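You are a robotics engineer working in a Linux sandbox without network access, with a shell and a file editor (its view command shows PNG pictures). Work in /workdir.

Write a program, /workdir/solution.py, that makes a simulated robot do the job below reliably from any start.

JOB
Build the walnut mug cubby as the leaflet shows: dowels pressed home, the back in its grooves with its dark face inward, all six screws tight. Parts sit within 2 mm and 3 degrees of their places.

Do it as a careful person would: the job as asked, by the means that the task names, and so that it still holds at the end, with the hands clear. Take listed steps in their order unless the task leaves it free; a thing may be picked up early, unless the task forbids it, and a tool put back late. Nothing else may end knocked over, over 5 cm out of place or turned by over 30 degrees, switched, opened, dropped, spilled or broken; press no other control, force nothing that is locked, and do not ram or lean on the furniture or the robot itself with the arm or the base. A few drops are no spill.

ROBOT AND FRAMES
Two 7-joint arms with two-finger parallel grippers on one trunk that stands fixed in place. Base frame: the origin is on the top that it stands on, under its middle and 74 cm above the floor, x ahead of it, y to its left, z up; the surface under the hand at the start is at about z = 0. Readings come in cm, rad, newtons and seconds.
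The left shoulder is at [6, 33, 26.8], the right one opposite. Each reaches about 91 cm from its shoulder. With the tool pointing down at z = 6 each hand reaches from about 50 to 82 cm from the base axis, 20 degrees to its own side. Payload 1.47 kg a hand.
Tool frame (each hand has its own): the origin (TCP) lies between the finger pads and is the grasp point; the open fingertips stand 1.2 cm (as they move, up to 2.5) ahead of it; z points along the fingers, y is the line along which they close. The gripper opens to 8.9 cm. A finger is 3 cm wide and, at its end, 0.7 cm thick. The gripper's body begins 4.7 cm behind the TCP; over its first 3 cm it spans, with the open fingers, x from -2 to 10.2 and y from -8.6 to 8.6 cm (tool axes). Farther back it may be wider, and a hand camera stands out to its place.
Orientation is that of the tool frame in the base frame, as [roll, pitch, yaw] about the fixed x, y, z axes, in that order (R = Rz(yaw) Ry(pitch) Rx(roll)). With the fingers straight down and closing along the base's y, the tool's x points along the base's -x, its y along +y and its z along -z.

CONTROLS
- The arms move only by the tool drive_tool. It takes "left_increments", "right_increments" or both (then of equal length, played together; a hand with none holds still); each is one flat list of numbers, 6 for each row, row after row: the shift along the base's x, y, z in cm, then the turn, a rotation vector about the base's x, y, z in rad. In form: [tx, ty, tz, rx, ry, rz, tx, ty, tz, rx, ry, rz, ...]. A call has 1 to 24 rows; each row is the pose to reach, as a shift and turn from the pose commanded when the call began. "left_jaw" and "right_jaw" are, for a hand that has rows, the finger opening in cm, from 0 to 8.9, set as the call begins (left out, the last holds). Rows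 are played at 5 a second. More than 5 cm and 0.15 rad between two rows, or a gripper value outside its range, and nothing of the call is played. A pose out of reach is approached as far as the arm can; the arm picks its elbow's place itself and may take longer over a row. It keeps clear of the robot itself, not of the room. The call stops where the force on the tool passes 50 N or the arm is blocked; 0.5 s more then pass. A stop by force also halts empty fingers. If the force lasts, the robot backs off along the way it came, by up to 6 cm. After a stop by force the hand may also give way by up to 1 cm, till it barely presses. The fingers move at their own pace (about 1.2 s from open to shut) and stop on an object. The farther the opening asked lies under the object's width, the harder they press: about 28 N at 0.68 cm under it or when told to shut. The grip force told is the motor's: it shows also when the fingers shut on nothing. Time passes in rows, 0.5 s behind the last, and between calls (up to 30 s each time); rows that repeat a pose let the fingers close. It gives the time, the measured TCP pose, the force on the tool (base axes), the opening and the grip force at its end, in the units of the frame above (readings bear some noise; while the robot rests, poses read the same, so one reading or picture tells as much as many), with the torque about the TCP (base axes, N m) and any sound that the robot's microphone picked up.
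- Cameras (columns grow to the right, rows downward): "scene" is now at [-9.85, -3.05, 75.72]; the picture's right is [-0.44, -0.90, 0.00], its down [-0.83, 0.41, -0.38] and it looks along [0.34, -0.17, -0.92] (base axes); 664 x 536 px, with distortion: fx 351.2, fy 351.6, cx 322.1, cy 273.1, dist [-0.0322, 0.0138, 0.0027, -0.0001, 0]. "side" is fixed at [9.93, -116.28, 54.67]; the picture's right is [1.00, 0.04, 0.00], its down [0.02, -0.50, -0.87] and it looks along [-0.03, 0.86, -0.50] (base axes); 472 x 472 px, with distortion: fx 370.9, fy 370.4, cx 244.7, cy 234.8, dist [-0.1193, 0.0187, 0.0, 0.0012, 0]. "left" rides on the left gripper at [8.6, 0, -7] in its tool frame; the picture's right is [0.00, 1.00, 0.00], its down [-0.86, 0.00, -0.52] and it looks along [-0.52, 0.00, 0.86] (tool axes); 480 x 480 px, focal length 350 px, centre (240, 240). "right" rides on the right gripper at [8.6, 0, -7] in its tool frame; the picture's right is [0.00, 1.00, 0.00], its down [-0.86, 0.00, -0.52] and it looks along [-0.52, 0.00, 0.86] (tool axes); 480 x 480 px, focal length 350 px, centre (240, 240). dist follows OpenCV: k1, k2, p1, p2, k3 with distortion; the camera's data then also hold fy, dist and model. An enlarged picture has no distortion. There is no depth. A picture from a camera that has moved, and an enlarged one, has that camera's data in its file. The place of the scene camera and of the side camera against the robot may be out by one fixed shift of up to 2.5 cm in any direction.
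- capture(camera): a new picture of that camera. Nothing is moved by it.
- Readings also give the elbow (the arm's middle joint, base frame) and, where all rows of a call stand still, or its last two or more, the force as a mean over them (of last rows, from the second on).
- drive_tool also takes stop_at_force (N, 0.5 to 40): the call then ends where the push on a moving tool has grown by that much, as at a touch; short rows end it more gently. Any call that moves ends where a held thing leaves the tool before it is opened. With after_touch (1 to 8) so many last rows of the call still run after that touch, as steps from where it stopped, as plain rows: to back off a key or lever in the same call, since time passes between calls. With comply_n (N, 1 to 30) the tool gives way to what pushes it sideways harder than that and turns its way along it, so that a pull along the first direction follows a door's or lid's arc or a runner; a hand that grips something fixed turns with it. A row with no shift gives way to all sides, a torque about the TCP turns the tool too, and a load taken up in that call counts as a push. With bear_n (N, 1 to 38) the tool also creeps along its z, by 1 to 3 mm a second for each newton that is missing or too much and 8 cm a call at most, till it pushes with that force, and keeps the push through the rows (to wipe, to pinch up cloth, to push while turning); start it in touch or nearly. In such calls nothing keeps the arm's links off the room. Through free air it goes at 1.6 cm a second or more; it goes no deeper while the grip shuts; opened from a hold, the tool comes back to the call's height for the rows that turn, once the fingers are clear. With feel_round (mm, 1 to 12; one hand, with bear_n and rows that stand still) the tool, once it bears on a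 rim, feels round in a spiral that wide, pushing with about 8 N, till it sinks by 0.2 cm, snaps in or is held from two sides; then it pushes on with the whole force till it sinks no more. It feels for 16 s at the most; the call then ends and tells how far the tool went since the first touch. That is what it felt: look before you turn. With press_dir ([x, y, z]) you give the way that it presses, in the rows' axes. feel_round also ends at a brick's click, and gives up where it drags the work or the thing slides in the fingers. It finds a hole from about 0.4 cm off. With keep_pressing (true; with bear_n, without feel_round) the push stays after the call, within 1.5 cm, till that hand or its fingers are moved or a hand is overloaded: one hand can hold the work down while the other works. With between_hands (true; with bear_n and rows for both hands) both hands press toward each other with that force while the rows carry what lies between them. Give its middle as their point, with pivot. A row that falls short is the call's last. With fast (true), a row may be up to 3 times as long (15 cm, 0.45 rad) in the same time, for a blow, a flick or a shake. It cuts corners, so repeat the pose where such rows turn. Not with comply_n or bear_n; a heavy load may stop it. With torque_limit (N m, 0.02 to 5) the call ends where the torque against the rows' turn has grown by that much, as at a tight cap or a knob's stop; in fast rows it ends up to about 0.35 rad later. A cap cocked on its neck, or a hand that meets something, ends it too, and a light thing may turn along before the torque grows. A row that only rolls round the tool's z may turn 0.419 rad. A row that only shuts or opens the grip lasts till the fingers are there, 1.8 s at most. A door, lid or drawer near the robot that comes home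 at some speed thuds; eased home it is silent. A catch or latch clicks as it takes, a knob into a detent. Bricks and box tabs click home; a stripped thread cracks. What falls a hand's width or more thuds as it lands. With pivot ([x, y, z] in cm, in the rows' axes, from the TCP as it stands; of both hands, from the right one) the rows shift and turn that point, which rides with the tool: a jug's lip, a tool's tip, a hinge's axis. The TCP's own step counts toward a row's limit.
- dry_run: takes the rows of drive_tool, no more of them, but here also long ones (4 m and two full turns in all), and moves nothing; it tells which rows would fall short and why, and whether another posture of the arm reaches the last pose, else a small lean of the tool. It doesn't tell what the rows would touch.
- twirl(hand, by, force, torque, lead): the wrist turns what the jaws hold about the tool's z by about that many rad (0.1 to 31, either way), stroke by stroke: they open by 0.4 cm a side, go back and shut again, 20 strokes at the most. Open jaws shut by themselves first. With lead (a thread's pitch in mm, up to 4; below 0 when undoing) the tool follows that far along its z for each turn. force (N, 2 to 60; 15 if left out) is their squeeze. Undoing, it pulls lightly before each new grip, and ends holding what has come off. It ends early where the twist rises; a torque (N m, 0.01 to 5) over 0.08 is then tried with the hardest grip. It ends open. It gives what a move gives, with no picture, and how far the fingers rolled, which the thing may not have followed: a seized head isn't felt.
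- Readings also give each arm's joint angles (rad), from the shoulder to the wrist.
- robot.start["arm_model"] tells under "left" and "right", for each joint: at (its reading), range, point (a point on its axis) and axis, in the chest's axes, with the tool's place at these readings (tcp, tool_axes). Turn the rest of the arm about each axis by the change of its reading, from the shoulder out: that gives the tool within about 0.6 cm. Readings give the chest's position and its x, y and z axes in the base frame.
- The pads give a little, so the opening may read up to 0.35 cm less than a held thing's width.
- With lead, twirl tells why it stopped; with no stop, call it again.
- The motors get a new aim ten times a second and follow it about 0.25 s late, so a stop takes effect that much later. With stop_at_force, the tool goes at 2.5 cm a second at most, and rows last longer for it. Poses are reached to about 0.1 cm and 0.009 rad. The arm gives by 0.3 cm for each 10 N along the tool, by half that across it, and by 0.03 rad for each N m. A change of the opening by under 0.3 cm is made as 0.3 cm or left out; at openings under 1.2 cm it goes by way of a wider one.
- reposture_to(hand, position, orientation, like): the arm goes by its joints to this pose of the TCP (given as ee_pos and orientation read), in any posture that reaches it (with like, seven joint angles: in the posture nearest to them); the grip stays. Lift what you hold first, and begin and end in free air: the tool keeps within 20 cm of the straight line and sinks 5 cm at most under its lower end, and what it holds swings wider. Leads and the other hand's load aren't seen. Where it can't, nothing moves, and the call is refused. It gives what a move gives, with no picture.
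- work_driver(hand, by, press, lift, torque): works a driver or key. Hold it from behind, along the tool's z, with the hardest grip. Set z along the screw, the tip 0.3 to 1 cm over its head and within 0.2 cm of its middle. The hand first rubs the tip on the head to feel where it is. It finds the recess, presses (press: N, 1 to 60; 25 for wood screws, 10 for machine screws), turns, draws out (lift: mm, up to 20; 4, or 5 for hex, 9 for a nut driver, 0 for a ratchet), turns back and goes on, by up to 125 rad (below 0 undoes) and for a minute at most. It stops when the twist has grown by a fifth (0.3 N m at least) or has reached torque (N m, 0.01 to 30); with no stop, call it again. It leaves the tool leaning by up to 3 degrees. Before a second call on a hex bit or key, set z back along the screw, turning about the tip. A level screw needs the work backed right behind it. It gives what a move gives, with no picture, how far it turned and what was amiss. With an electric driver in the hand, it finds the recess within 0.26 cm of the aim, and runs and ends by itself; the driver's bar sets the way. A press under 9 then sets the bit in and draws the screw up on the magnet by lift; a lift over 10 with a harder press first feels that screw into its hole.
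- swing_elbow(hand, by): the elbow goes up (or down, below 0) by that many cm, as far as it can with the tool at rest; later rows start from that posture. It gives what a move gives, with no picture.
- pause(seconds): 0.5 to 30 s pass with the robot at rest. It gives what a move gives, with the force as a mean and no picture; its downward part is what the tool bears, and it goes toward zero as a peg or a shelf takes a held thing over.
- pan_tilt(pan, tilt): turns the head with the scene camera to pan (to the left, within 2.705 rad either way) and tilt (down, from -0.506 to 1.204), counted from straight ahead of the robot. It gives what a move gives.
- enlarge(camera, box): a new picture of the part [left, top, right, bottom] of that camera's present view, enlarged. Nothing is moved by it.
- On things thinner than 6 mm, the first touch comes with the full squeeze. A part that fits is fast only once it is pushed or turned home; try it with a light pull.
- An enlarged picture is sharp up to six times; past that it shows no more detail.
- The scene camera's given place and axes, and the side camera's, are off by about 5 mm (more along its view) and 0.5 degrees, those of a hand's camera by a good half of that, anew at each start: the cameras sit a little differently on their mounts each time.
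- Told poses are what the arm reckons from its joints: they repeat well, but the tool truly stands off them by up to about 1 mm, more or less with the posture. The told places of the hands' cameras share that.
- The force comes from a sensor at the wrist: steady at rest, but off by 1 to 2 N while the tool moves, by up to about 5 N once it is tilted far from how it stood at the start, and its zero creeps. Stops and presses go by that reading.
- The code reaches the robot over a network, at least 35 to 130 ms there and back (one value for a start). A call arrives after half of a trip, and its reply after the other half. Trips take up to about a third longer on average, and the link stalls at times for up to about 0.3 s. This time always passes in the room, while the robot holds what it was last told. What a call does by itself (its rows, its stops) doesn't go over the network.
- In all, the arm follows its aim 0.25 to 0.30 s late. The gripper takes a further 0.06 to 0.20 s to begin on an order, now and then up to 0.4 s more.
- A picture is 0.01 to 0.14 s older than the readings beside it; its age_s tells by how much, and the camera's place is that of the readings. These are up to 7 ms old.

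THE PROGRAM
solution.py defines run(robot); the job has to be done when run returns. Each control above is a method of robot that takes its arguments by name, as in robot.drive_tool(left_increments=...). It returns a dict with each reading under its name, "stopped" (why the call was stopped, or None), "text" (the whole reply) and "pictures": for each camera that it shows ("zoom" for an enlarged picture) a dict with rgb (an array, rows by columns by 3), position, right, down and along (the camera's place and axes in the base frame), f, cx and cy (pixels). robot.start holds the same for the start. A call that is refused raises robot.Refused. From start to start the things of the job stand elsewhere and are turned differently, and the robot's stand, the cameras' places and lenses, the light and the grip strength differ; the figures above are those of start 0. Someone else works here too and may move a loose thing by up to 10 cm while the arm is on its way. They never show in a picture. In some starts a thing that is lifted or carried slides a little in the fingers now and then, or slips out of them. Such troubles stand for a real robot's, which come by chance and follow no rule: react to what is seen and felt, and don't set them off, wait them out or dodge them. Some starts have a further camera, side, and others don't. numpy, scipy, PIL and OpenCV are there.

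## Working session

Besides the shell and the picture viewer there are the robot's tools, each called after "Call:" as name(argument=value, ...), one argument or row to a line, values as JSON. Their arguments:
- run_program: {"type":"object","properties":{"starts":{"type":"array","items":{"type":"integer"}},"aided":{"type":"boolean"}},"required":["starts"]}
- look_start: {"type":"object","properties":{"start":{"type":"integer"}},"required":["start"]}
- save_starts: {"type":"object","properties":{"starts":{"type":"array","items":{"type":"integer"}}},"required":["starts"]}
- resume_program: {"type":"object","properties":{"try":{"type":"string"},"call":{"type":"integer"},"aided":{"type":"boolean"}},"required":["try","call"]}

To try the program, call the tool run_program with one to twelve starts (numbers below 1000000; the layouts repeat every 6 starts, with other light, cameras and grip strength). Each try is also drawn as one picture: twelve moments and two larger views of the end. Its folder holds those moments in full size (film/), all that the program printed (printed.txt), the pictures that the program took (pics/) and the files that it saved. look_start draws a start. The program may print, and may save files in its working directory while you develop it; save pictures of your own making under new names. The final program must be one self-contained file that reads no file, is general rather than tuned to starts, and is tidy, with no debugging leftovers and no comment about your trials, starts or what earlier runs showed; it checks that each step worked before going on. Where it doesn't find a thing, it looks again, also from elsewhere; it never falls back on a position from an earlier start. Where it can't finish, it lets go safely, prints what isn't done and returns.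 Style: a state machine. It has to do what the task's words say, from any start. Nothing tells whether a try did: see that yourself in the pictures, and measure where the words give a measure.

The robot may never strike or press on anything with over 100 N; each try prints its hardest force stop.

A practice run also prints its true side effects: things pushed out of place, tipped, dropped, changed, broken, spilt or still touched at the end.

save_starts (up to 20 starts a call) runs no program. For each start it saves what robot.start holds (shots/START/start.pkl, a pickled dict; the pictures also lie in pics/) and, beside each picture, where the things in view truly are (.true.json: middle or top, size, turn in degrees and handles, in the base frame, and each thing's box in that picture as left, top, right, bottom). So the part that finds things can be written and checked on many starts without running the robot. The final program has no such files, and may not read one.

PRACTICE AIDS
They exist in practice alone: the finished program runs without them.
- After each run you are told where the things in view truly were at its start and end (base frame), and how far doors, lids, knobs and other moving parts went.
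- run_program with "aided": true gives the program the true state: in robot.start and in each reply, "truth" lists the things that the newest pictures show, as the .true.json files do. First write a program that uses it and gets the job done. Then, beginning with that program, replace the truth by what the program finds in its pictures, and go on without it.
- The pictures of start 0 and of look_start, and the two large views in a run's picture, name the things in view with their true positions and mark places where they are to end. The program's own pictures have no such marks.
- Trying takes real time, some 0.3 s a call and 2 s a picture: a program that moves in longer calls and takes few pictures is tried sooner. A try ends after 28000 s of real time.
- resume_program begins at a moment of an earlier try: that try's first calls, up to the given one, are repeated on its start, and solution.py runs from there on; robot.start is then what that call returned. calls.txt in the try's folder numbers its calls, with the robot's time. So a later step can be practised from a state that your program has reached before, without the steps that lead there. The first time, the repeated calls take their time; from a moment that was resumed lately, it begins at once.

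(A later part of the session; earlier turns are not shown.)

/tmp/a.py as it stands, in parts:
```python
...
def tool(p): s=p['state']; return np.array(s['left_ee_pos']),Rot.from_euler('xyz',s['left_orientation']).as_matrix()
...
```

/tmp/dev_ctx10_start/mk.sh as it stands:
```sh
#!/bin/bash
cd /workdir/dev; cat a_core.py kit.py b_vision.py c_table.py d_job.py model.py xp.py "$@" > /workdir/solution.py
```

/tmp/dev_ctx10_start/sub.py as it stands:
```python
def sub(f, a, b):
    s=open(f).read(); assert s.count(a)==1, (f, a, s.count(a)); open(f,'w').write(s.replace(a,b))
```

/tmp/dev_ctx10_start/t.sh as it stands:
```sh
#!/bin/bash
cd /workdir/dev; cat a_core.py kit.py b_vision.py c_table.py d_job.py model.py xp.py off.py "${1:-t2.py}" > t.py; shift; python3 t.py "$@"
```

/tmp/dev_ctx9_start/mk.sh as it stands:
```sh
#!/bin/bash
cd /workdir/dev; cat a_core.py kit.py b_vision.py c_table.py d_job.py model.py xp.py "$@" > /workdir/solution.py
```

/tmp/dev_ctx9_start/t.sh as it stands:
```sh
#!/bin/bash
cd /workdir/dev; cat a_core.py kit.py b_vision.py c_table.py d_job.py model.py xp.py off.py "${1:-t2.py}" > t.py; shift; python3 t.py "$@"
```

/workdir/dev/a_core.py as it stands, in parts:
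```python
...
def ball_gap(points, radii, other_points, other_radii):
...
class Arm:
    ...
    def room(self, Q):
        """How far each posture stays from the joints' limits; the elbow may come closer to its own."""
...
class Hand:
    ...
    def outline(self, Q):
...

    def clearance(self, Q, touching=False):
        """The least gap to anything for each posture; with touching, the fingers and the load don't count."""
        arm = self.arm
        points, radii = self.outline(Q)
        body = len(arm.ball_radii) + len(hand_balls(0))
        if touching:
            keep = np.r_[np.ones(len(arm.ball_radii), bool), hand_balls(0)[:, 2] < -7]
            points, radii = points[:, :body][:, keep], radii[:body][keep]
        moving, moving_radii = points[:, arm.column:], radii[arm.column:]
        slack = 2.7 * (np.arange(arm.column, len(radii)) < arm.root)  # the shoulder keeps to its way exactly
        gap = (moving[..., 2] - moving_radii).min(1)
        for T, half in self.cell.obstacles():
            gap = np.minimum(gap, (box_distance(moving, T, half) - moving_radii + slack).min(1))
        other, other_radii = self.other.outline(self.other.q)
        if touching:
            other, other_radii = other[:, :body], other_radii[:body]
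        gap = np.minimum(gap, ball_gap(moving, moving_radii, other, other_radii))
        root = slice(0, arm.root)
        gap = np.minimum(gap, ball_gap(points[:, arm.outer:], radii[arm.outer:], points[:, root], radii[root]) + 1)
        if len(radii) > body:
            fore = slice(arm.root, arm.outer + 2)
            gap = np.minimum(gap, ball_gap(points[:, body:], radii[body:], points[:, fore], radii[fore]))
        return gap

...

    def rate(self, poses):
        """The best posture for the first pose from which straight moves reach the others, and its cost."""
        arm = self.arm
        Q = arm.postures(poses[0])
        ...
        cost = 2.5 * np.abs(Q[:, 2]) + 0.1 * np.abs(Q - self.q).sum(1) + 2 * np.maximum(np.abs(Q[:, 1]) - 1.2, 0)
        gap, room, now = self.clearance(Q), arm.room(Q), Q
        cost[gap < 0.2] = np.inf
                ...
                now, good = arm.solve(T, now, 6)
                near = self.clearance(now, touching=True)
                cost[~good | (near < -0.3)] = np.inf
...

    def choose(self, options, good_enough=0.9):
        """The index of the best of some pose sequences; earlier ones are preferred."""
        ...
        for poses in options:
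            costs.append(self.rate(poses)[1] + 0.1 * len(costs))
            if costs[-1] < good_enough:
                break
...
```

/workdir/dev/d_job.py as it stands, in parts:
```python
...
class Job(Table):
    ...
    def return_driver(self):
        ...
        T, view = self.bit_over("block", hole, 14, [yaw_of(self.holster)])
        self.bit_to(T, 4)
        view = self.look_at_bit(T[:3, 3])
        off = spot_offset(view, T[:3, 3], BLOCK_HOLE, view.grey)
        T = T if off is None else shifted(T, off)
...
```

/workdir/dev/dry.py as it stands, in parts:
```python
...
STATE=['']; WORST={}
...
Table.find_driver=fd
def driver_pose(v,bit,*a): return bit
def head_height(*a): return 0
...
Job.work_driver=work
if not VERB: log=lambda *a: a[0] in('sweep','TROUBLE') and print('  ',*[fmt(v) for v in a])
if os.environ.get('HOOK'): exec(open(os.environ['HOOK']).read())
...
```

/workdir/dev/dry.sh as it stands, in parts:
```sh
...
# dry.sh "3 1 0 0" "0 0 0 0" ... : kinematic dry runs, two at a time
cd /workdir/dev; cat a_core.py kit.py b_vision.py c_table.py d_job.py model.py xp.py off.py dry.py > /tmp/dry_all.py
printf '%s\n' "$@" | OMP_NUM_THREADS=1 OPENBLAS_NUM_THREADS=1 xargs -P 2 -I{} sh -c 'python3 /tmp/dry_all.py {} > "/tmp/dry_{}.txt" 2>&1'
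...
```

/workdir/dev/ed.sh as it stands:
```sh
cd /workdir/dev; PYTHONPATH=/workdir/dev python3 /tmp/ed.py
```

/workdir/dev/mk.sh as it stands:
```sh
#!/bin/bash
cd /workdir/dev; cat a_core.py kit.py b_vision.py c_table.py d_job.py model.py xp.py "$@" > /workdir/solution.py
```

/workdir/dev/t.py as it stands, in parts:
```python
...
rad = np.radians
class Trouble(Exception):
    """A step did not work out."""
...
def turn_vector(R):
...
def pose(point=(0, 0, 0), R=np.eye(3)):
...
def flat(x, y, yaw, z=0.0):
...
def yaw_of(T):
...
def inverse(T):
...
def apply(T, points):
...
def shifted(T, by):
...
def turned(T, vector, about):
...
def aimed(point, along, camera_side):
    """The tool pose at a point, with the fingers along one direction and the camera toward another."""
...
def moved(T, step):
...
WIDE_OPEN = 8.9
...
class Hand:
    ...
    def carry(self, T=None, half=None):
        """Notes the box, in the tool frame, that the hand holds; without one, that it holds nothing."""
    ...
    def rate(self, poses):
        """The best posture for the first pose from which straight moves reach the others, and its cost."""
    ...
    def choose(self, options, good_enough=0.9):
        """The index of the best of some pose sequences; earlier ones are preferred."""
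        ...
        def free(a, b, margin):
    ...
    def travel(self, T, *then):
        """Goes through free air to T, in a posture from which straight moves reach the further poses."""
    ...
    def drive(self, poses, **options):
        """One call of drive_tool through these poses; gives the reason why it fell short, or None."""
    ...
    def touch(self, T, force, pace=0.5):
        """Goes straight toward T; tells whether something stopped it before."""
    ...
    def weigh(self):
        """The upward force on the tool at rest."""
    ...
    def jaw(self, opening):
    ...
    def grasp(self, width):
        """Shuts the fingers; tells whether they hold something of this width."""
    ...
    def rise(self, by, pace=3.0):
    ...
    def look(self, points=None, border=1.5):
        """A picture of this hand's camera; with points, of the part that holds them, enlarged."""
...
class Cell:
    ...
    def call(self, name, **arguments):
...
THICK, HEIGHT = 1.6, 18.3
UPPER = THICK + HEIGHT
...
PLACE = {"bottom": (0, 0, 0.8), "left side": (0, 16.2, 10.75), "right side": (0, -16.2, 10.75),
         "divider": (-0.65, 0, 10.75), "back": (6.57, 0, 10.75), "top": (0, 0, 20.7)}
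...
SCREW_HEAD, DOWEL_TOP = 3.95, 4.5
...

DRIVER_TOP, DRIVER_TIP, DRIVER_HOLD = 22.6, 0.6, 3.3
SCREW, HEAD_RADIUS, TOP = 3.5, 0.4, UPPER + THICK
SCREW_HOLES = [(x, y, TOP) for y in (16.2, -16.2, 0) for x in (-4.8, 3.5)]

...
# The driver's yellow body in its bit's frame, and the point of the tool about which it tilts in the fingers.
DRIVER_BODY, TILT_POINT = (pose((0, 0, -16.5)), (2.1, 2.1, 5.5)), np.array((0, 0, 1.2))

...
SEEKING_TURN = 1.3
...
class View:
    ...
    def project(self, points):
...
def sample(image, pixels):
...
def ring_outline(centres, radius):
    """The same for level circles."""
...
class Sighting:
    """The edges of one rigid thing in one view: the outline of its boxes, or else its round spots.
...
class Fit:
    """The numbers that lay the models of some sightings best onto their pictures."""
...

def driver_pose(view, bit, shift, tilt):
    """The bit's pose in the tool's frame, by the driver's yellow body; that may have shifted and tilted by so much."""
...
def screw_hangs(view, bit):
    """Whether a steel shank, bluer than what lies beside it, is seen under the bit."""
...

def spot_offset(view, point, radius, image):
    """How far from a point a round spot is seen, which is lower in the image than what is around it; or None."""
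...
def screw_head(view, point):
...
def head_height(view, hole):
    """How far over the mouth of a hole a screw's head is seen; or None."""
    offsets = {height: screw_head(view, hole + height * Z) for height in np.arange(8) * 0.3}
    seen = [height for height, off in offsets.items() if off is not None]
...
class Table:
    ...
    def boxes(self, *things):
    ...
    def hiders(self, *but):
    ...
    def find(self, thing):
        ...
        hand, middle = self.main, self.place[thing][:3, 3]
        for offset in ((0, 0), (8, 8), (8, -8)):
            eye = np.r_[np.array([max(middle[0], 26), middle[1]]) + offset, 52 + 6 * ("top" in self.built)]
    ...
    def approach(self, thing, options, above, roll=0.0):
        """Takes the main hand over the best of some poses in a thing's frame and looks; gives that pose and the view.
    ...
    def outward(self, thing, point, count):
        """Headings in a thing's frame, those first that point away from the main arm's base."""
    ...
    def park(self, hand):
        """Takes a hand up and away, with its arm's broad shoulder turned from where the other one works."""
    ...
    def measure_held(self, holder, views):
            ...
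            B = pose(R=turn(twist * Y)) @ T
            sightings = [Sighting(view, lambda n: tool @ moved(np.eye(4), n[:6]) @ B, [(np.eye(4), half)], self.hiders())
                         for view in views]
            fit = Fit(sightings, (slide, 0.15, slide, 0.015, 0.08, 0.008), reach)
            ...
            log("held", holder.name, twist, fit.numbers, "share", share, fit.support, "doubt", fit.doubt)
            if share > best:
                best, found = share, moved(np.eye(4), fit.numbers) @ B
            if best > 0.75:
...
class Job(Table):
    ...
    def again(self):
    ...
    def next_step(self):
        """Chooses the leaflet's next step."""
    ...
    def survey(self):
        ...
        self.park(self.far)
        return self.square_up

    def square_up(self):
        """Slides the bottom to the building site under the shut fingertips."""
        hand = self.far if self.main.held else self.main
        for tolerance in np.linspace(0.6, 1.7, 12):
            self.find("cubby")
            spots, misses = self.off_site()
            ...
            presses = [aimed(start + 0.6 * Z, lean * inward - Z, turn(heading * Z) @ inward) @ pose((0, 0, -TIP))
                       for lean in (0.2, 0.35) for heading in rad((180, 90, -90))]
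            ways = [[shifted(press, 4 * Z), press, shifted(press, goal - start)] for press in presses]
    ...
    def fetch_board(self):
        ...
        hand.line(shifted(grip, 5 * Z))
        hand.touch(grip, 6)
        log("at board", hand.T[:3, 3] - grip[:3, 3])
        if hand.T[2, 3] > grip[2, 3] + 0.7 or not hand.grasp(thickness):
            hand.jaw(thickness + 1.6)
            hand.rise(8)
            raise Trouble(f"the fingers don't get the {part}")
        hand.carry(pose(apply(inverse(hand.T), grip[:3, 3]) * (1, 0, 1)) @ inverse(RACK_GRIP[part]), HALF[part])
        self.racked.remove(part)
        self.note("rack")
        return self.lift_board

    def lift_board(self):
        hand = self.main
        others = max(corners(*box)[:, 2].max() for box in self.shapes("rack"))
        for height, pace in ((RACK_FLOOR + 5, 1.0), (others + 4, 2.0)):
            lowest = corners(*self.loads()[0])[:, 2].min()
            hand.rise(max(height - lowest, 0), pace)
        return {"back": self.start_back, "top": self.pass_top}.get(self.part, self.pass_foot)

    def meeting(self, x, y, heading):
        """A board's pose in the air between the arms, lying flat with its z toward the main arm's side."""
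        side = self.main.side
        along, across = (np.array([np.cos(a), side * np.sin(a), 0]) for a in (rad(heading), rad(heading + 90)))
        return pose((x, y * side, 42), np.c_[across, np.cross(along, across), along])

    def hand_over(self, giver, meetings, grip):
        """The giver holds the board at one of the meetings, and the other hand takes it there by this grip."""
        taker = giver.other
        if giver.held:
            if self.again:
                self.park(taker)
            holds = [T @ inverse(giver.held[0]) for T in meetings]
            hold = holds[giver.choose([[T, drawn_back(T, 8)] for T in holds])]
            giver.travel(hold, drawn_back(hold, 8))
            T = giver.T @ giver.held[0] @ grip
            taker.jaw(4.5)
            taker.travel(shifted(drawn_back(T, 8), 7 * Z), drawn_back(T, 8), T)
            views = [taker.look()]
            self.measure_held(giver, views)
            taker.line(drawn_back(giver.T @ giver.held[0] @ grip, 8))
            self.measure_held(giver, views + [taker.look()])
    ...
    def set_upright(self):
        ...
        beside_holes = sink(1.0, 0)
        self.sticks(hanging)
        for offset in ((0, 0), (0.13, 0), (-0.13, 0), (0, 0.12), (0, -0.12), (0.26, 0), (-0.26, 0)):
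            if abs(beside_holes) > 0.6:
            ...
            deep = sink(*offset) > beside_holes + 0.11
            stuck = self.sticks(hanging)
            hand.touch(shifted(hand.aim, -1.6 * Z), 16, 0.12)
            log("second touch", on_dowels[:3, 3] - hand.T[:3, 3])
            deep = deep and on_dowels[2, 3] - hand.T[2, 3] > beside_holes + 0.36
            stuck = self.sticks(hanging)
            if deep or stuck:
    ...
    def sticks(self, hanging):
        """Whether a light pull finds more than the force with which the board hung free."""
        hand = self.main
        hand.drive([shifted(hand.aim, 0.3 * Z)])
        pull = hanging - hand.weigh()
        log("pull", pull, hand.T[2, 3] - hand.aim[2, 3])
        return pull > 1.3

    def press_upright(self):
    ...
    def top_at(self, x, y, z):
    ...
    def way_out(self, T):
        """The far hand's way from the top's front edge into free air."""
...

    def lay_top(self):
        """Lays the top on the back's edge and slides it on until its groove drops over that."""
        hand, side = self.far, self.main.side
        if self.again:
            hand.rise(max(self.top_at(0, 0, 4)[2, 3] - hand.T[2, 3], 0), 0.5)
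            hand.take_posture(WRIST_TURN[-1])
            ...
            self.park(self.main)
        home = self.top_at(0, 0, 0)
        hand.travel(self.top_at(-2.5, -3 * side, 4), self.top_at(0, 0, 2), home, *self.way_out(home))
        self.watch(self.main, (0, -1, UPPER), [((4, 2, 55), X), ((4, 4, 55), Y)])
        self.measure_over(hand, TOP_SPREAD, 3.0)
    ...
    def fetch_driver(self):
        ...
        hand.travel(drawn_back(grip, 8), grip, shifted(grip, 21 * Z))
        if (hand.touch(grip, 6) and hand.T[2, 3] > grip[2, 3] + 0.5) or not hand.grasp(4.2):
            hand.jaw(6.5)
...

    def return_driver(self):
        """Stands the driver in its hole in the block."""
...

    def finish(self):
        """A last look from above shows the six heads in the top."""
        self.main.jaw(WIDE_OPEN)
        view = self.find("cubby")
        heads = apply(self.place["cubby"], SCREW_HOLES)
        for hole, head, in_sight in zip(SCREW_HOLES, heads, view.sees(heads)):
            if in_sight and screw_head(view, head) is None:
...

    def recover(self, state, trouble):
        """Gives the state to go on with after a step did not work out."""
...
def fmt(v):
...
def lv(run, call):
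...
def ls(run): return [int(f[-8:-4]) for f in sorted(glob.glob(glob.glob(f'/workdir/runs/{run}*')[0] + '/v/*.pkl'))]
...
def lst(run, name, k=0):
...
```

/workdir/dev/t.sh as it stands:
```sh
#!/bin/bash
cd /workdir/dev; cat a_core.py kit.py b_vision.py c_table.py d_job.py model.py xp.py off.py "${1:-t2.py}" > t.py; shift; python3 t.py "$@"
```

```bash
cd /workdir/dev; cat > t2.py <<'EOF'
def log(*a): pass
S=pickle.load(open('/tmp/shanks.pkl','rb')); O=[]
for run,c,st,val in S:
    if st=='drive_screw' and val>.05:
        v,j=lv(run,c); hole=apply(j.place['cubby'],j.hole); out=[]
        for r in (.39,.42):
            rim = Sighting(v, lambda n: pose((*n[:2], 0)), rings=ring_outline(hole, r), image=v.grey)
            fit = Fit([rim], (0.2, 0.2), 0.5); out+=[*(np.r_[fit.numbers,0]@v.tool[:3,:3])[:2],fit.support,rim.expected]
        O.append(out)
O=np.array(O); print(len(O)); print(np.percentile(O,[0,5,25,50,75,95,100],axis=0).round(2))
EOF
./t.sh t2.py
```

```text
91
[[-0.08 -0.07  0.56 16.   -0.04 -0.07  0.5  16.  ]
 [-0.07 -0.04  0.56 16.   -0.03 -0.03  0.56 16.  ]
 [-0.04 -0.01  0.62 16.   -0.   -0.01  0.72 16.  ]
 [-0.01  0.01  0.69 16.    0.01  0.    1.   16.  ]
 [ 0.02  0.02  0.97 16.    0.03  0.01  1.   16.  ]
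 [ 0.04  0.03  1.   16.    0.05  0.03  1.   16.  ]
 [ 0.07  0.07  1.   16.    0.08  0.04  1.   16.  ]]
```

```bash
cd /workdir/runs; grep "STOP work_driver" 06[56]*/log.txt | grep -v "come to a stand\|nothing hangs" | sed 's/(the readings.*measured one//' | cut -c1-170 > /tmp/a; grep "worked" 06[56]*/log.txt | grep -v "come to a stand\|nothing hangs\|worked None" | sed 's/.*bit at/bit at/' | cut -c1-50 > /tmp/b; paste /tmp/a /tmp/b; sed -n '/^913 /,/^914 /p' 066_start28/calls.txt | cut -c1-600; ls 066_start28 | head -30
```

```text
065_start19/log.txt:[896 1923] STOP work_driver the twist has grown [-0.2 -0.8 -4.7] [ 0.7  0.2 -0.2]	bit at [22.941 23.202 21.421] yaw -0.62 [ 0.592 -0
065_start23/log.txt:[867 1814] STOP work_driver the bit climbs out: the screw is home, or wants a harder push [ 1.2  0.  -3.8] [0.9 1.1 0.1]	bit at [22.644 22.762 21.552] yaw -0.693 [ 0.62  -
065_start25/log.txt:[899 1877] STOP work_driver the bit climbs out: the screw is home, or wants a harder push [ 0.5  0.1 -3.8] [ 0.7  1.2 -2.1]	bit at [31.695 24.517 20.778] yaw 0.049 [ 0.4   -0
065_start25/log.txt:[909 1929] STOP work_driver the bit has left its recess [ 0.8  0.1 -4.3] [ 0.5  1.2 -2. ]	bit at [31.97  24.306 21.014] yaw 0.051 [ 0.379 -0
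065_start25/log.txt:[919 1961] STOP work_driver the twist has grown [ 1.1 -0.1 -5.3] [ 0.7  1.4 -1.8]	bit at [31.49  24.531 20.639] yaw 0.079 [ 0.342 -0
065_start25/log.txt:[929 2009] STOP work_driver the force on the tool passed its limit at 50 N  [ 0.3 -0.3 -3.7] [ 0.9  1.2 -1.8]	bit at [31.603 24.561 20.863] yaw 0.04 [ 0.335 -0.
065_start25/log.txt:[939 2039] STOP work_driver the force on the tool passed its limit at 50 N  [ 0.5 -0.3 -3.5] [ 0.9  1.1 -2.2]	bit at [31.752 24.5   20.878] yaw 0.039 [ 0.319 -0
065_start25/log.txt:[949 2071] STOP work_driver the force on the tool passed its limit at 50 N  [ 0.   0.3 -1.1] [ 0.8  1.2 -1.7]	bit at [31.773 24.515 20.83 ] yaw 0.04 [ 0.302 -0.
065_start25/log.txt:[959 2103] STOP work_driver the twist has grown [ 0.7 -0.6 -1.3] [ 0.8  0.8 -1.6]	bit at [31.992 24.532 20.834] yaw 0.03 [ 0.29  -0.
065_start26/log.txt:[872 1695] STOP work_driver the bit has found no recess [-0.3 -0.5 -3.6] [0.6 0.3 0.3]	bit at [ 7.381 -8.102  4.001] yaw -2.87 [ 1.192 -0
066_start28/log.txt:[913 1582] STOP work_driver the force on the tool passed its limit at 50 N  [-0.6  0.  -2.7] [0.  0.4 0.5]	bit at [22.663 40.798 21.188] yaw 0.829 [-0.173 -0
066_start30/log.txt:[876 1571] STOP work_driver the bit climbs out: the screw is home, or wants a harder push [-0.9 -0.1  0.4] [-0.5  1.5 -2.6]	bit at [23.977 -6.831 21.65 ] yaw 0.747 [ 0.487 -0
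066_start30/log.txt:[894 1638] STOP work_driver the bit has found no recess [-0.8 -0.4  0.6] [-1.4  1.  -2.3]	bit at [ 10.57  -62.926   4.105] yaw -2.45 [-1.52 
066_start30/log.txt:[978 1986] STOP work_driver it turns freely and follows no thread [-1.1  0.   0.4] [-0.7  0.3 -2.8]	bit at [ 30.791 -39.547  21.78 ] yaw -0.066 [-0.26
066_start30/log.txt:[1008 2075] STOP work_driver the force on the tool passed its limit at 50 N  [-1.3  0.2  0. ] [-0.1  0.  -2.8]	bit at [ 30.351 -40.021  21.742] yaw -0.056 [-0.24
066_start31/log.txt:[792 1393] STOP work_driver the bit has left its recess [ 0.1 -0.8 -3.5] [-0.4 -0.3  0.6]	bit at [21.373 40.499 25.095] yaw 0.049 [-0.377 -0
066_start36/log.txt:[935 1756] STOP work_driver the bit has left its recess [-0.1 -0.2 -0.7] [ 1.1 -1.2 -2.3]	bit at [ 29.422 -40.611  21.074] yaw -0.036 [-0.36
066_start37/log.txt:[891 1669] STOP work_driver the bit climbs out: the screw is home, or wants a harder push [-0.3 -0.9 -2.9] [-0.2  0.3 -0.8]	bit at [23.961  6.948 21.672] yaw -0.726 [ 0.757 -
913 1636.2 s work_driver
914 1637.8 s drive_tool
calls.txt
film
film.png
log.txt
pics
printed.txt
s
solution.py
v
```

```bash
cd /workdir/runs; grep -h SOUND 06[56]*/log.txt | sed 's/^\[[0-9 ]*\] //' | cut -c1-80 | sort | uniq -c; grep "STATE\|worked\|head \|shank" 066_start30/log.txt | sed -n '/^\[966/,/^\[1030/p' | cut -c1-135; grep "bit at" 066_start30/log.txt | grep -v worked | awk 'NR%4==0' | cut -c1-70 | head -20
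```

```text
      6 SOUND None click
      5 SOUND None thud
[966 1970] shank 0.359
[966 1970] STATE drive_screw top [  3.5 -16.2  21.5] real 1479
[975 1984] shank 0.0943
[978 2028] worked it turns freely and follows no thread bit at [ 30.791 -39.547  21.78 ] yaw -0.066 [-0.265 -0.716  0.     2.149  0.009
[979 2030] STATE check_screw top [  3.5 -16.2  21.5] real 1533
[983 2032] shank -0.0748
[983 2032] head 1.5 ended 0.416
[994 2064] worked the driver has come to a stand: the screw is home, or wants a harder push bit at [ 30.151 -39.924  21.821] yaw -0.04 
[995 2066] STATE check_screw top [  3.5 -16.2  21.5] real 1565
[999 2068] shank 0.00228
[999 2068] head 0.3 ended 0.387
[1008 2080] worked the force on the tool passed its limit at 50 N (the readings are from after the stop); the commanded pose is now the
[1009 2081] STATE check_screw top [  3.5 -16.2  21.5] real 1579
[1013 2084] shank -0.000851
[1013 2084] head 0 ended 0.319
[1013 2084] STATE fetch_screw top [-4.8  0.  21.5] real 1582
[1024 2125] worked None bit at [  9.14  -65.323   6.267] yaw -1.29 [-1.192 -0.628 -0.222  2.557 -0.168  1.129 -0.024]
[1029 2129] shank 0.287
[1029 2129] STATE drive_screw top [-4.8  0.  21.5] real 1611
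[1042 2145] shank 0.2
[1044 2175] worked the driver has come to a stand: the screw is home, or wants a harder push bit at [ 23.161 -23.206  21.772] yaw 0.749
[1045 2177] STATE check_screw top [-4.8  0.  21.5] real 1666
[1049 2179] shank -0.0266
[1049 2179] head 0 ended 0.301
[1049 2179] STATE fetch_screw top [ 3.5  0.  21.5] real 1668
[1062 2238] worked None bit at [  3.332 -75.813   6.074] yaw -2.45 [-1.    -0.274 -0.569  2.257 -0.216  1.054  0.991]
[1067 2242] shank 0.366
[1067 2242] STATE drive_screw top [ 3.5  0.  21.5] real 1707
[1077 2257] shank 0.0911
[1079 2292] worked the driver has come to a stand: the screw is home, or wants a harder push bit at [ 31.499 -23.598  21.844] yaw 0.74 
[1080 2294] STATE check_screw top [ 3.5  0.  21.5] real 1747
[1084 2296] shank -0.0143
[1084 2296] head 0 ended 0.397
[1093 2326] worked the driver has come to a stand: the screw is home, or wants a harder push bit at [ 31.422 -23.586  21.873] yaw 0.751
[1094 2328] STATE check_screw top [ 3.5  0.  21.5] real 1772
[1098 2330] shank 0.0428
[1098 2330] head 0 ended 0.394
[1107 2369] worked the driver has come to a stand: the screw is home, or wants a harder push bit at [ 31.452 -23.539  21.769] yaw 0.749
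[1108 2370] STATE check_screw top [ 3.5  0.  21.5] real 1819
[1112 2373] shank 0.108
[1112 2373] STATE drive_screw top [ 3.5  0.  21.5] real 1822
[1119 2378] shank 0.0071
[1119 2378] STATE give_up top [ 3.5  0.  21.5] real 1828
[870 1567] bit at (0.18 -0.02 18.48 | 0.16 0.33 0.00)
[907 1750] bit at (-0.01 -0.00 18.44 | 0.38 0.18 0.00)
[943 1878] bit at (-0.05 0.05 18.39 | 0.27 0.16 0.00)
[973 1982] bit at (-0.24 0.14 18.41 | 0.19 -0.30 0.00)
[1004 2072] bit at (-0.48 -0.01 18.21 | 0.67 -1.10 0.00)
[1040 2144] bit at (-0.71 0.02 18.21 | 0.58 -1.84 0.01)
[1075 2256] bit at (-0.71 -0.04 18.13 | 0.55 -1.63 0.01)
[1103 2334] bit at (-0.83 -0.09 18.05 | 0.73 -2.02 0.01)
[1131 2391] bit at (-0.91 -0.13 18.02 | 0.85 -2.30 0.01)
```

```bash
cd /workdir/dev; cp d_job.py old/d_job_066.py; cp b_vision.py old/b_vision_066.py; cp c_table.py old/c_table_066.py; cp kit.py old/kit_066.py
cat > /tmp/ed.py <<'EOF'
from sub import sub
import re
sub('kit.py','''DRIVER_TOP, DRIVER_TIP, DRIVER_HOLD = 22.6, 0.6, 3.3
SCREW, HEAD_RADIUS, TOP = 3.5, 0.4, UPPER + THICK
''','''DRIVER_LENGTH, DRIVER_TIP, DRIVER_HOLD = 22.0, 0.6, 2.5
DRIVER_TOP = DRIVER_TIP + DRIVER_LENGTH
SCREW, RECESS, HEAD_RADIUS, SHANK_RADIUS, TOP = 3.5, 0.25, 0.4, 0.2, UPPER + THICK
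''')
sub('kit.py','(pose((0, 0, -16.5)), (2.1, 2.1, 5.5))','(pose((0, 0, -16.585)), (2.1, 2.1, 5.415))')
s=open('b_vision.py').read()
a=s.index('def driver_pose'); b=s.index('def spot_offset')
s=s[:a]+'''def mark_slide(view, bit):
    """How far the driver has slid along itself from this pose in the tool, by the cross on its upper end; or None."""
    grid = np.mgrid[-0.7:0.71:0.04, -0.7:0.71:0.04, 0:1].reshape(3, -1).T - DRIVER_LENGTH * Z
    near, far = np.sort(np.abs(grid[:, :2]), 1).T
    cross, slides, matches = (near < 0.11) & (far < 0.5), np.arange(-1.5, 3, 0.01), []
    for slide in slides:
        pixels = view.project(apply(view.tool @ bit, grid + slide * Z))
        inside = view.inside(pixels, 1)
        matches.append(inside.mean() > 0.7 and np.corrcoef(cross[inside], sample(view.unyellow, pixels[inside]))[0, 1])
    log("mark", slides[np.argmax(matches)], max(matches))
    return slides[np.argmax(matches)] if max(matches) > 0.6 else None


def driver_pose(whole, close, bit, shift, tilt):
    """The bit's pose in the tool's frame, by the driver's cross in one view and its yellow body in another; or None.

    The driver may have shifted and tilted by about so much."""
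    def placed(start, n):
        return turned(shifted(start, n[:3]), (*n[3:5], 0), TILT_POINT)

    for guess, lean in [(guess, lean) for guess in (0, -1, 1.2) for lean in (0, 0.08, -0.08)]:
        found = placed(bit, (0, 0, guess, 0, lean))
        for _ in range(3):
            slide = mark_slide(whole, found)
            start = found @ pose((slide or 0) * Z)
            body = Sighting(close, lambda n: close.tool @ placed(start, n), [DRIVER_BODY], image=close.unyellow, rounding=0.7)
            fit = Fit([body], (shift, shift, 0.3 if slide is None else 0.001, tilt / 2, tilt), 0.6)
            found = placed(start, fit.numbers)
            log("body", guess, lean, fit.numbers, fit.support, body.expected)
        if fit.support > 0.85 and body.expected > 8:
            return found
    return None


def hanging_screw(view, bit):
    """How far beside the bit's pose a screw is seen to hang, by its head's rim and its bluish shank; or None."""
    def seen(image, points):
        return sample(image, view.project(apply(view.tool @ bit, points)))

    grid = np.mgrid[-0.6:0.6:0.025, -0.4:0.4:0.025, 0:1].reshape(3, -1).T
    rim = np.array([(-np.cos(a), side * np.sin(a), 0) for a in rad(range(35, 126, 10)) for side in (-1, 1)])
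    line, sides = np.outer(np.linspace(1, 2.8, 12), Z), np.outer(np.resize((-1, 1), 12), Y)
    colours, edges = np.log(view.rgb + 12).transpose(2, 0, 1), []
    for points, out in ((HEAD_RADIUS * rim - RECESS * Z, rim), (line + SHANK_RADIUS * sides, sides)):
        inner, outer, beyond = (np.array([seen(colour, grid[:, None] + points + by * out) for colour in colours])
                                for by in (-0.04, 0.04, 0.12))
        step, calm = (np.linalg.norm(outer - other, axis=0) for other in (inner, beyond))
        edges.append((step / (step + calm + 0.1)).mean(1))
    score = np.mean(edges, 0)
    best = np.argmax(score)
    weight = np.maximum(score - score[best] + 0.03, 0) * (np.linalg.norm(grid - grid[best], axis=1) < 0.2)
    offset = np.average(grid, 0, weight)
    across = np.array([seen(view.yellow, line + offset + y * Y) for y in (-0.35, -0.1, 0, 0.1, 0.35)])
    blue = np.percentile(across[[0, 4]].mean(0) - across[1:4].mean(0), 25)
    log("hanging", offset, edges[0][best], edges[1][best], blue)
    return offset if min(edges[0][best], edges[1][best]) > 0.44 and blue > 0.035 else None


'''+s[b:]
open('b_vision.py','w').write(s)

sub('c_table.py','''            sightings = [Sighting(view, lambda n: tool @ moved(np.eye(4), n[:6]) @ B, [(np.eye(4), half)], self.hiders())
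                         for view in views]''','''            sightings = [Sighting(view, lambda n: tool @ moved(np.eye(4), n[:6]) @ B, [(np.eye(4), half)], self.hiders(),
                                  image=view.unwooden + 0.12 * view.grey) for view in views]''')
sub('c_table.py','''            if share > best:
''','''            if share > best + 0.1 * (found is not None):
''')

sub('d_job.py','''for lean in (0.2, 0.35) for heading in rad((180, 90, -90))]''','''for lean in (0.2, 0.35, 0.6) for heading in rad((180, 90, -90))]''')
sub('d_job.py','''        self.sticks(hanging)
        for offset''','''        for offset''')
sub('d_job.py','''            stuck = self.sticks(hanging)
            hand.touch(shifted(hand.aim, -1.6 * Z), 16, 0.12)
''','''            hand.touch(shifted(hand.aim, -1.6 * Z), 16, 0.12)
''')
sub('d_job.py','''            stuck = self.sticks(hanging)
            if deep or stuck:
                hand.touch(shifted(hand.aim, -1.6 * Z), 16, 0.12)
                log("third touch", on_dowels[:3, 3] - hand.T[:3, 3])
''','''            if deep or self.sticks(hanging):
''')
sub('d_job.py','''        """Whether a light pull finds more than the force with which the board hung free."""
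        hand = self.main
        hand.drive([shifted(hand.aim, 0.3 * Z)])
        pull = hanging - hand.weigh()
        log("pull", pull, hand.T[2, 3] - hand.aim[2, 3])
        return pull > 1.3
''','''        """Whether a light pull finds more than the force with which the board hung free; if so, it is pushed back."""
        hand = self.main
        hand.drive([shifted(hand.aim, 0.3 * Z)])
        pull = hanging - hand.weigh()
        log("pull", pull, hand.T[2, 3] - hand.aim[2, 3])
        return pull > 1.3 and hand.touch(shifted(hand.aim, -1.6 * Z), 16, 0.12)
''')
sub('d_job.py','''        side = self.main.side
        grip = aimed((-7.1, -9.3 * side, 0), (np.cos(rad(55)), side * np.sin(rad(55)), 0), -X)
        self.hand_over(self.main, [flat(38, 0, rad(55) * side, 44), flat(36, 8 * side, rad(60) * side, 44)], grip)
        return self.turn_top
''','''        """Hands the top over, aslant by its front edge, so that the far hand reaches its place with it."""
        side = self.main.side
        options = [(y, rad(heading) - side * yaw_of(self.place["cubby"])) for y in (-9.3, -11.5) for heading in (59.5, 56, 63)]
        grips = [aimed((-7.1, y * side, 0), (np.cos(slant), side * np.sin(slant), 0), -X) for y, slant in options]
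        best = self.far.choose([self.top_way(grip) for grip in grips], 2.5)
        log("top grip", best, options[best], [self.far.rate(self.top_way(grip))[1] for grip in grips])
        meetings = [flat(x, y * side, side * (rad(heading) - options[best][1]), 44) for x, y, heading in ((38, 0, 110), (36, 8, 115))]
        self.hand_over(self.main, meetings, grips[best])
        return self.turn_top
''')
sub('d_job.py','''    def lay_top(self):
''','''    def top_way(self, grip):
        """The far hand's way to the top's place with this grip, and out again."""
        above = ((-2.5, -3 * self.main.side, 4), (0, 0, 2), (0, 0, 0))
        way = [self.place["cubby"] @ pose(np.add(PLACE["top"], by)) @ grip for by in above]
        return way + self.way_out(way[-1])

    def lay_top(self):
''')
sub('d_job.py','''        hand, side = self.far, self.main.side
        if self.again:
            hand.rise(max(self.top_at''','''        hand = self.far
        if self.again:
            hand.rise(max(self.top_at''')
sub('d_job.py','''        home = self.top_at(0, 0, 0)
        hand.travel(self.top_at(-2.5, -3 * side, 4), self.top_at(0, 0, 2), home, *self.way_out(home))
''','''        hand.travel(*self.top_way(inverse(hand.held[0])))
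''')
s=open('d_job.py').read()
a=s.index('        if (hand.touch(grip, 6) and hand.T[2, 3] > grip[2, 3] + 0.5) or not hand.grasp(4.2):'); b=s.index('    def return_driver')
s=s[:a]+'''        hand.touch(grip, 6)
        if hand.T[2, 3] < grip[2, 3] + 0.5 and hand.grasp(4.2):
            standing = pose((hand.T[2, 3] - DRIVER_TIP) * Z)
            self.driver = self.see_driver(standing, 0.2, 0.002)
            if self.driver is not None:
                self.bit_error = (standing - self.driver)[2, 3] * Z
                log("bit at", self.driver, self.bit_error)
                del self.place["driver"], self.cell.boxes["driver"]
                self.carry_driver(False)
                return self.lift_driver
        hand.jaw(6.5)
        hand.rise(8)
        raise Trouble("the fingers don't get the driver")

    def lift_driver(self):
        hand = self.main
        for height, pace in ((12, 1.0), (21, 3.0)):
            hand.rise(max(height - apply(hand.T, self.tip)[2], 0), pace)
        return self.next_step()

    @property
    def bit(self):
        """The pose of the driver's bit in the tool's frame."""
        return shifted(self.driver, self.bit_error)

    @property
    def tip(self):
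        return self.bit[:3, 3]

    def carry_driver(self, screw_on):
        hand, self.screw_on = self.main, screw_on
        hand.carry(self.driver @ DRIVER_BODY[0], DRIVER_BODY[1])
        balls = ((9, 2.5), (6, 1), (4, 1), (2, 1), (0.5 - SCREW * screw_on, 0.5))
        hand.load = np.r_[hand.load, [(*apply(self.bit, -back * Z), radius) for back, radius in balls]]

    def see_driver(self, expected, shift, tilt):
        waist = apply(self.main.T @ expected, [(2.1, -2.1, -12.5), (2.1, 2.1, -12.5)])
        return driver_pose(self.main.look(), self.main.look(waist), expected, shift, tilt)

    def look_at_bit(self, *points):
        """Sees how the driver has slid or tilted in the fingers, and whether a screw hangs on it; gives a close view."""
        driver = self.see_driver(self.driver, 0.001, 0.03)
        if driver is None:
            raise Trouble("the driver isn't seen in the hand")
        self.driver = driver
        view = self.main.look([*apply(self.main.T @ self.bit, [-5 * Z, 0 * Z]), *points], 2.2)
        offset = hanging_screw(view, self.bit)
        if offset is not None:
            self.bit_error = self.bit_error + offset
        log("bit at", self.driver, self.bit_error, offset is not None)
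        self.carry_driver(offset is not None)
        return view

    def bit_over(self, thing, point, above, headings=None, roll=0.0):
        """Takes the bit over a point of a thing; gives the pose that the bit is to have there, and a view of both."""
        bit = self.bit
        options = [flat(*point[:2], heading, point[2]) @ aimed((0, 0, 0), -Z, X) @ inverse(bit)
                   for heading in headings or self.outward(thing, point, 8)]
        T, _ = self.approach(thing, options, above, roll)
        return T @ bit, self.look_at_bit(apply(self.place[thing], point))

    def bit_to(self, T, above):
        self.main.line(shifted(T, above * Z) @ inverse(self.bit))

    def work_driver(self, **options):
        """Lets the driver work, notes how and where it ended and draws it straight up."""
        hand = self.main
        self.stalled = bool(self.cell.call("work_driver", hand=hand.name, **options)["stopped"])
        hand.aim = self.worked = hand.T
        log("worked", self.cell.reply["stopped"], "bit at", apply(hand.T, self.tip), "yaw", yaw_of(hand.T), hand.q)
        hand.rise(5, 1.0)

    def fetch_screw(self):
        """Draws a screw out of the stand on the bit's magnet; a driver that has shifted much is first gripped anew."""
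        slide, tilt = self.tip[2] + DRIVER_HOLD - DRIVER_LENGTH, np.linalg.norm(turn_vector(self.bit[:3, :3]))
        if not -0.4 < slide < 1.3 or tilt > 0.045:
            return self.return_driver
        self.screws.insert(0, self.screws.pop())
        head = (*self.screws[0], SCREW_HEAD)
        T, view = self.bit_over("stand", head, 3.5 + SCREW * self.again, roll=SEEKING_TURN)
        if self.screw_on:
            self.screws.append(self.screws.pop(0))
            return self.drive_screw
        offset = screw_head(view, apply(self.place["stand"], head))
        if offset is None:
            raise Trouble("the screw isn't seen in the stand")
        self.bit_to(shifted(T, offset) @ pose((0, 0, 0.18, -0.18)[self.tries % 4] * X), 0.55)
        self.work_driver(by=1.0, press=6, lift=20)
        self.look_at_bit()
        if self.screw_on or not self.stalled:
            self.carry_driver(True)
            return self.drive_screw
        return self.return_driver if self.tries == 3 else self.fetch_screw

    def drive_screw(self):
        """Feels the hanging screw into its hole and drives it home."""
        hand = self.main
        T, _ = self.bit_over("cubby", np.add(self.hole, (0, 0, SCREW - RECESS)), 4)
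        if not self.screw_on:
            return self.screw_dropped()
        mouth = T @ pose((0, 0, 0.2, -0.2)[self.tries % 4] * X)
        self.bit_to(mouth, 0.5)
        sink, lift = ((1.3, 4), (2.3, 4), (0.8, 15))[len(self.filled) % 3]
        hand.touch(shifted(mouth, -sink * Z) @ inverse(self.bit), 4, 0.12)
        log("sunk", sink, mouth[2, 3] - apply(hand.T, self.tip)[2], hand.force)
        if apply(hand.T, self.tip)[2] > mouth[2, 3] - 0.55:
            hand.rise(4, 0.5)
            raise Trouble("the screw doesn't find its hole")
        self.work_driver(by=60.0, press=25, lift=lift)
        return self.check_screw

    def screw_dropped(self):
        print("A screw is missing from the bit.")
        return self.fetch_screw

    def check_screw(self):
        """A screw is tight when the driver came to a stand with it and its head lies flush in the top."""
        hole = apply(self.place["cubby"], self.hole)
        view = self.look_at_bit(hole)
        if self.screw_on:
            return self.drive_screw
        ended, height = apply(self.worked, self.tip)[2] - TOP, head_height(view, hole)
        log("head", height, "ended", ended, (hole - apply(self.worked, self.tip)) @ self.worked[:3, :3])
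        home = self.stalled and ended < 0.3
        if not home or height is None or height > 0.4:
            T, view = self.bit_over("cubby", self.hole, 8)
            height = head_height(view, T[:3, 3])
            log("head again", height)
            if height is None:
                return self.screw_dropped()
            if not home or height > 0.4:
                self.bit_to(T, max(height, ended) + 0.6)
                self.work_driver(by=60.0, press=30, lift=4)
                return self.check_screw
        del self.screws[0]
        self.filled.append(self.hole)
        return self.next_step()

'''+s[b:]
a=s.index('    def finish(self):'); b=s.index('    def recover')
s=s[:a]+'''    def finish(self):
        self.main.jaw(WIDE_OPEN)
        self.park(self.main)
        print("The cubby is built.")

'''+s[b:]
open('d_job.py','w').write(s)
sub('d_job.py','''            return self.square_up
        return self.give_up if''','''            return self.square_up
        if state == self.square_up and self.again:  # the bottom is worked on where it lies
            return self.pending
        return self.give_up if''')
sub('b_vision.py','for height in np.arange(8) * 0.3}','for height in np.arange(10) * 0.3}')
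sub('dry.py','''def driver_pose(v,bit,*a): return bit''','''def driver_pose(v,w,bit,*a): return bit''')
sub('dry.py','''def screw_hangs(*a): return STATE[0]!='check_screw\'''','''PICKED=[0]
def hanging_screw(*a): return np.zeros(3) if PICKED[0] else None''')
sub('dry.py','''s.proud=-.1''','''PICKED[0]=by<2''')
EOF
./ed.sh; git diff --stat 2>/dev/null | tail -1; grep -n "gauge_driver\|screw_hangs\|carry_screw" *.py | grep -v "^t.py"
```

```text
(no output)
```

```bash
cd /workdir/dev; cat > /tmp/ed.py <<'EOF'
from sub import sub
sub('d_job.py','''                self.bit_to(T, max(height, ended) + 0.6)
''','''                self.bit_to(T, height + 1)
                self.main.touch(shifted(T, -RECESS * Z) @ inverse(self.bit), 4, 0.15)
                self.main.rise(0.7)
''')
sub('d_job.py','''        self.bit_to(T, 4)
        view = self.look_at_bit(T[:3, 3])
''','''        if self.screw_on:
            return self.drive_screw
        self.bit_to(T, 4)
        view = self.look_at_bit(T[:3, 3])
''')
sub('dry.py',"a[0] in('sweep','TROUBLE')","a[0] in('sweep','TROUBLE','top grip')")
EOF
./ed.sh; cat dry.sh; time ./dry.sh "3 -0.7 0.7 -4" "0 0 0 0" 2>&1 | grep -v "pick" | cut -c1-220
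```

```text
#!/bin/bash
# dry.sh "3 1 0 0" "0 0 0 0" ... : kinematic dry runs, two at a time
cd /workdir/dev; cat a_core.py kit.py b_vision.py c_table.py d_job.py model.py xp.py off.py dry.py > /tmp/dry_all.py
printf '%s\n' "$@" | OMP_NUM_THREADS=1 OPENBLAS_NUM_THREADS=1 xargs -P 2 -I{} sh -c 'python3 /tmp/dry_all.py {} > "/tmp/dry_{}.txt" 2>&1'
for a in "$@"; do echo "== $a"; cut -c1-260 "/tmp/dry_$a.txt" | tail -${N:-25}; done
== 3 -0.7 0.7 -4
cubby (25.73 26.62 0.00 | 2.00)
   top grip 0 [-9.3    1.004] [1.807   inf 1.582 1.522 1.868 1.536]
The cubby is built.
layout 3 calls 702 rows 3580 repostures 95 cpu 86 {'lay_top': (np.float64(0.8), 'right')}
== 0 0 0 0
cubby (27.00 -25.00 0.00 | -5.50)
   top (3.5, 0, 1.6) pass_top: the left hand can't reach its place
   TROUBLE pass_top the left hand can't reach its place None
   top (3.5, 0, 1.6) pass_top: the left hand can't reach its place
   TROUBLE pass_top the left hand can't reach its place None
   top (3.5, 0, 1.6) pass_top: the left hand can't reach its place
   TROUBLE pass_top the left hand can't reach its place None
   top (3.5, 0, 1.6) pass_top: the left hand can't reach its place
   TROUBLE pass_top the left hand can't reach its place None
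   top (3.5, 0, 1.6) pass_top: the left hand can't reach its place
   TROUBLE pass_top the left hand can't reach its place None
   top (3.5, 0, 1.6) pass_top: the left hand can't reach its place
   TROUBLE pass_top the left hand can't reach its place None
Not done: 0 dowels, 6 screws, parts ['top']
layout 0 calls 469 rows 2439 repostures 60 cpu 79 {'give_up': (np.float64(0.9), 'right')}
real	1m27.831s
user	2m42.684s
sys	0m3.064s
```

```bash
cd /workdir/dev; cat > /tmp/ed.py <<'EOF'
from sub import sub
sub('a_core.py','''    def clearance(self, Q, touching=False):
        """The least gap to anything for each posture; with touching, the fingers and the load don't count."""''','''    def clearance(self, Q, touching=False, alone=False):
        """The least gap to anything for each posture.

        With touching, the fingers and the load don't count; with alone, the other arm doesn't."""''')
sub('a_core.py','''        other, other_radii = self.other.outline(self.other.q)
        if touching:
            other, other_radii = other[:, :body], other_radii[:body]
        gap = np.minimum(gap, ball_gap(moving, moving_radii, other, other_radii))
''','''        other, other_radii = self.other.outline(self.other.q)
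        count = arm.column if alone else body if touching else len(other_radii)
        gap = np.minimum(gap, ball_gap(moving, moving_radii, other[:, :count], other_radii[:count]))
''')
sub('a_core.py','def rate(self, poses):','def rate(self, poses, alone=False):')
sub('a_core.py','gap, room, now = self.clearance(Q), arm.room(Q), Q','gap, room, now = self.clearance(Q, alone=alone), arm.room(Q), Q')
sub('a_core.py','near = self.clearance(now, touching=True)','near = self.clearance(now, True, alone)')
sub('a_core.py','def choose(self, options, good_enough=0.9):','def choose(self, options, alone=False):')
sub('a_core.py','''self.rate(poses)[1] + 0.1 * len(costs))
            if costs[-1] < good_enough:''','''self.rate(poses, alone)[1] + 0.1 * len(costs))
            if costs[-1] < 0.9:''')
sub('d_job.py','for grip in grips], 2.5)','for grip in grips], alone=True)')
sub('d_job.py','self.far.rate(self.top_way(grip))[1]','self.far.rate(self.top_way(grip), True)[1]')
EOF
./ed.sh; grep -n "choose(" *.py | grep -v "^t" | grep -c "," ; cat > t2.py <<'EOF'
def log(*a): pass
for f in sorted(glob.glob('/workdir/runs/06[56]*/s/*pass_top*')):
    run=f.split('/')[3]; j=lst(run,'pass_top'); side=j.main.side
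    options = [(y, rad(heading) - side * yaw_of(j.place["cubby"])) for y in (-9.3, -11.5) for heading in (59.5, 56, 63)]
    grips = [aimed((-7.1, y * side, 0), (np.cos(slant), side * np.sin(slant), 0), -X) for y, slant in options]
    print(run,fmt(j.place['cubby']),np.round([j.far.rate(j.top_way(g),True)[1] for g in grips],1))
EOF
./t.sh t2.py
```

```text
6
065_start19 (27.55 24.06 0.00 | 7.52) [1.1 1.  2.4 1.5 1.5 3.2]
065_start20 (28.21 24.28 0.00 | 6.43) [1.1 1.  2.6 1.7 1.5 3.7]
065_start21 (26.07 26.27 0.00 | 4.12) [1.4 inf 1.4 1.5 1.5 1.5]
065_start22 (27.82 24.68 0.00 | 2.74) [1.3 1.1 2.2 1.5 1.5 2.5]
065_start23 (27.41 23.50 0.00 | 4.48) [1.2 1.  2.2 1.5 1.5 2.7]
065_start25 (27.96 24.33 0.00 | 2.32) [1.3 1.1 2.3 1.5 1.5 2.6]
065_start26 (26.94 23.98 0.00 | 8.29) [1.  1.  2.1 1.6 1.6 2.9]
066_start27 (25.79 26.71 0.00 | 2.32) [1.8 inf 1.6 1.5 1.8 1.5]
066_start28 (27.52 24.60 0.00 | 1.07) [1.4 1.3 2.  1.5 1.5 2.2]
066_start29 (27.03 23.81 0.00 | 3.82) [1.3 1.1 2.  1.6 1.6 2.4]
066_start30 (27.72 -23.87 0.00 | -3.44) [1.3 1.1 2.3 1.6 1.6 2.7]
066_start31 (27.54 24.06 0.00 | 2.70) [1.4 1.2 2.2 1.5 1.5 2.5]
066_start32 (29.45 24.20 0.00 | 6.15) [1.6 1.  3.8 2.5 1.6 4.4]
066_start33 (26.64 26.87 0.00 | 3.77) [1.3 inf 1.5 1.5 1.5 1.8]
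066_start34 (27.86 24.28 0.00 | 3.37) [1.3 1.1 2.3 1.6 1.6 2.7]
066_start35 (27.63 24.60 0.00 | 5.90) [1.2 1.  2.3 1.6 1.6 2.9]
066_start36 (27.31 -24.14 0.00 | -2.95) [1.3 1.2 2.  1.5 1.6 2.3]
066_start37 (28.07 23.25 0.00 | 1.48) [1.4 1.2 2.5 1.5 1.5 2.8]
```

```bash
cd /workdir/dev; cat > /tmp/ed.py <<'EOF'
from sub import sub
sub('a_core.py','def choose(self, options, alone=False):','def choose(self, options, good_enough=0.9, alone=False):')
sub('a_core.py','if costs[-1] < 0.9:','if costs[-1] < good_enough:')
sub('d_job.py','for grip in grips], alone=True)','for grip in grips], 2.0, alone=True)')
sub('d_job.py','for heading in (59.5, 56, 63)]','for heading in (59, 56, 63)]')
sub('d_job.py',''', [self.far.rate(self.top_way(grip), True)[1] for grip in grips])''',')')
EOF
./ed.sh; time ./dry.sh "3 -0.7 0.7 -4" "0 0 0 0" 2>&1 | grep -v "pick" | cut -c1-220
cat > t2.py <<'EOF'
for run,cs in (('066_start31',(849,854,867)),('066_start36',(929,))):
    for c in cs:
        if c not in ls(run): print(run,c,[k for k in ls(run) if abs(k-c)<6]); continue
        v,j=lv(run,c); print(c,v.f,fmt(j.driver),mark_slide(v,j.driver))
EOF
./t.sh t2.py
```

```text
== 3 -0.7 0.7 -4
cubby (25.73 26.62 0.00 | 2.00)
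   top grip 0 [-9.3    0.995]
The cubby is built.
layout 3 calls 701 rows 3579 repostures 95 cpu 77 {'lay_top': (np.float64(0.7), 'right')}
== 0 0 0 0
cubby (27.00 -25.00 0.00 | -5.50)
   top grip 0 [-9.3    0.934]
The cubby is built.
layout 0 calls 692 rows 3856 repostures 89 cpu 86 {}
mark 1.15 0.903
849 349.8 (0.31 0.03 19.22 | -0.21 0.53 0.00) 1.1500000000000021
066_start31 854 [849, 851, 853, 856, 858]
mark 0.58 0.906
867 349.8 (0.05 -0.05 19.76 | 0.02 -0.27 0.00) 0.5800000000000018
mark 0.08 0.815
929 349.8 (-0.38 0.06 19.49 | -0.23 -1.58 -0.01) 0.0800000000000014
real	1m27.227s
user	2m40.448s
sys	0m2.601s
```

```bash
cd /workdir/dev; cat > t2.py <<'EOF'
import time
for run,a,b,c in (('066_start31',785,787,789),('066_start36',929,931,933)):
    w,j=lv(run,a); v,_=lv(run,b); z,_=lv(run,c); t=time.time()
    d=driver_pose(w,v,j.driver,.001,.03); print(fmt(j.driver),'->',fmt(d),time.time()-t); print(hanging_screw(z,shifted(d,j.bit_error)),j.bit_error,time.time()-t)
EOF
./t.sh t2.py; ./mk.sh; python3 -c "import ast;ast.parse(open('/workdir/solution.py').read())"
```

```text
mark 0.78 0.917
body 0 0 [ 0.    -0.    -0.     0.002 -0.012] 1 38
mark -0.02 0.917
body 0 0 [ 0.    -0.    -0.    -0.     0.001] 1 38
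mark 1.33e-15 0.918
body 0 0 [ 0. -0. -0. -0.  0.] 1 38
(0.25 -0.03 18.62 | -0.02 0.34 0.00) -> (0.06 -0.07 19.38 | 0.08 -0.28 0.00) 0.9949235916137695
hanging [-0.015  0.05   0.   ] 0.762 0.732 0.138
[-0.015  0.05   0.   ] [0. 0. 0.] 1.1128103733062744
mark 0.08 0.815
body 0 0 [-0.     0.     0.     0.002  0.007] 1 33
mark 0.02 0.832
body 0 0 [-0.     0.     0.    -0.    -0.001] 1 33
mark 1.33e-15 0.83
body 0 0 [-0.  0.  0. -0. -0.] 1 33
(-0.38 0.06 19.49 | -0.23 -1.58 -0.01) -> (-0.27 0.03 19.59 | -0.14 -1.22 -0.01) 1.0692994594573975
hanging [0.01  0.023 0.   ] 0.835 0.766 0.0956
[0.01  0.023 0.   ] [ 0.175 -0.045  0.003] 1.1358275413513184
```

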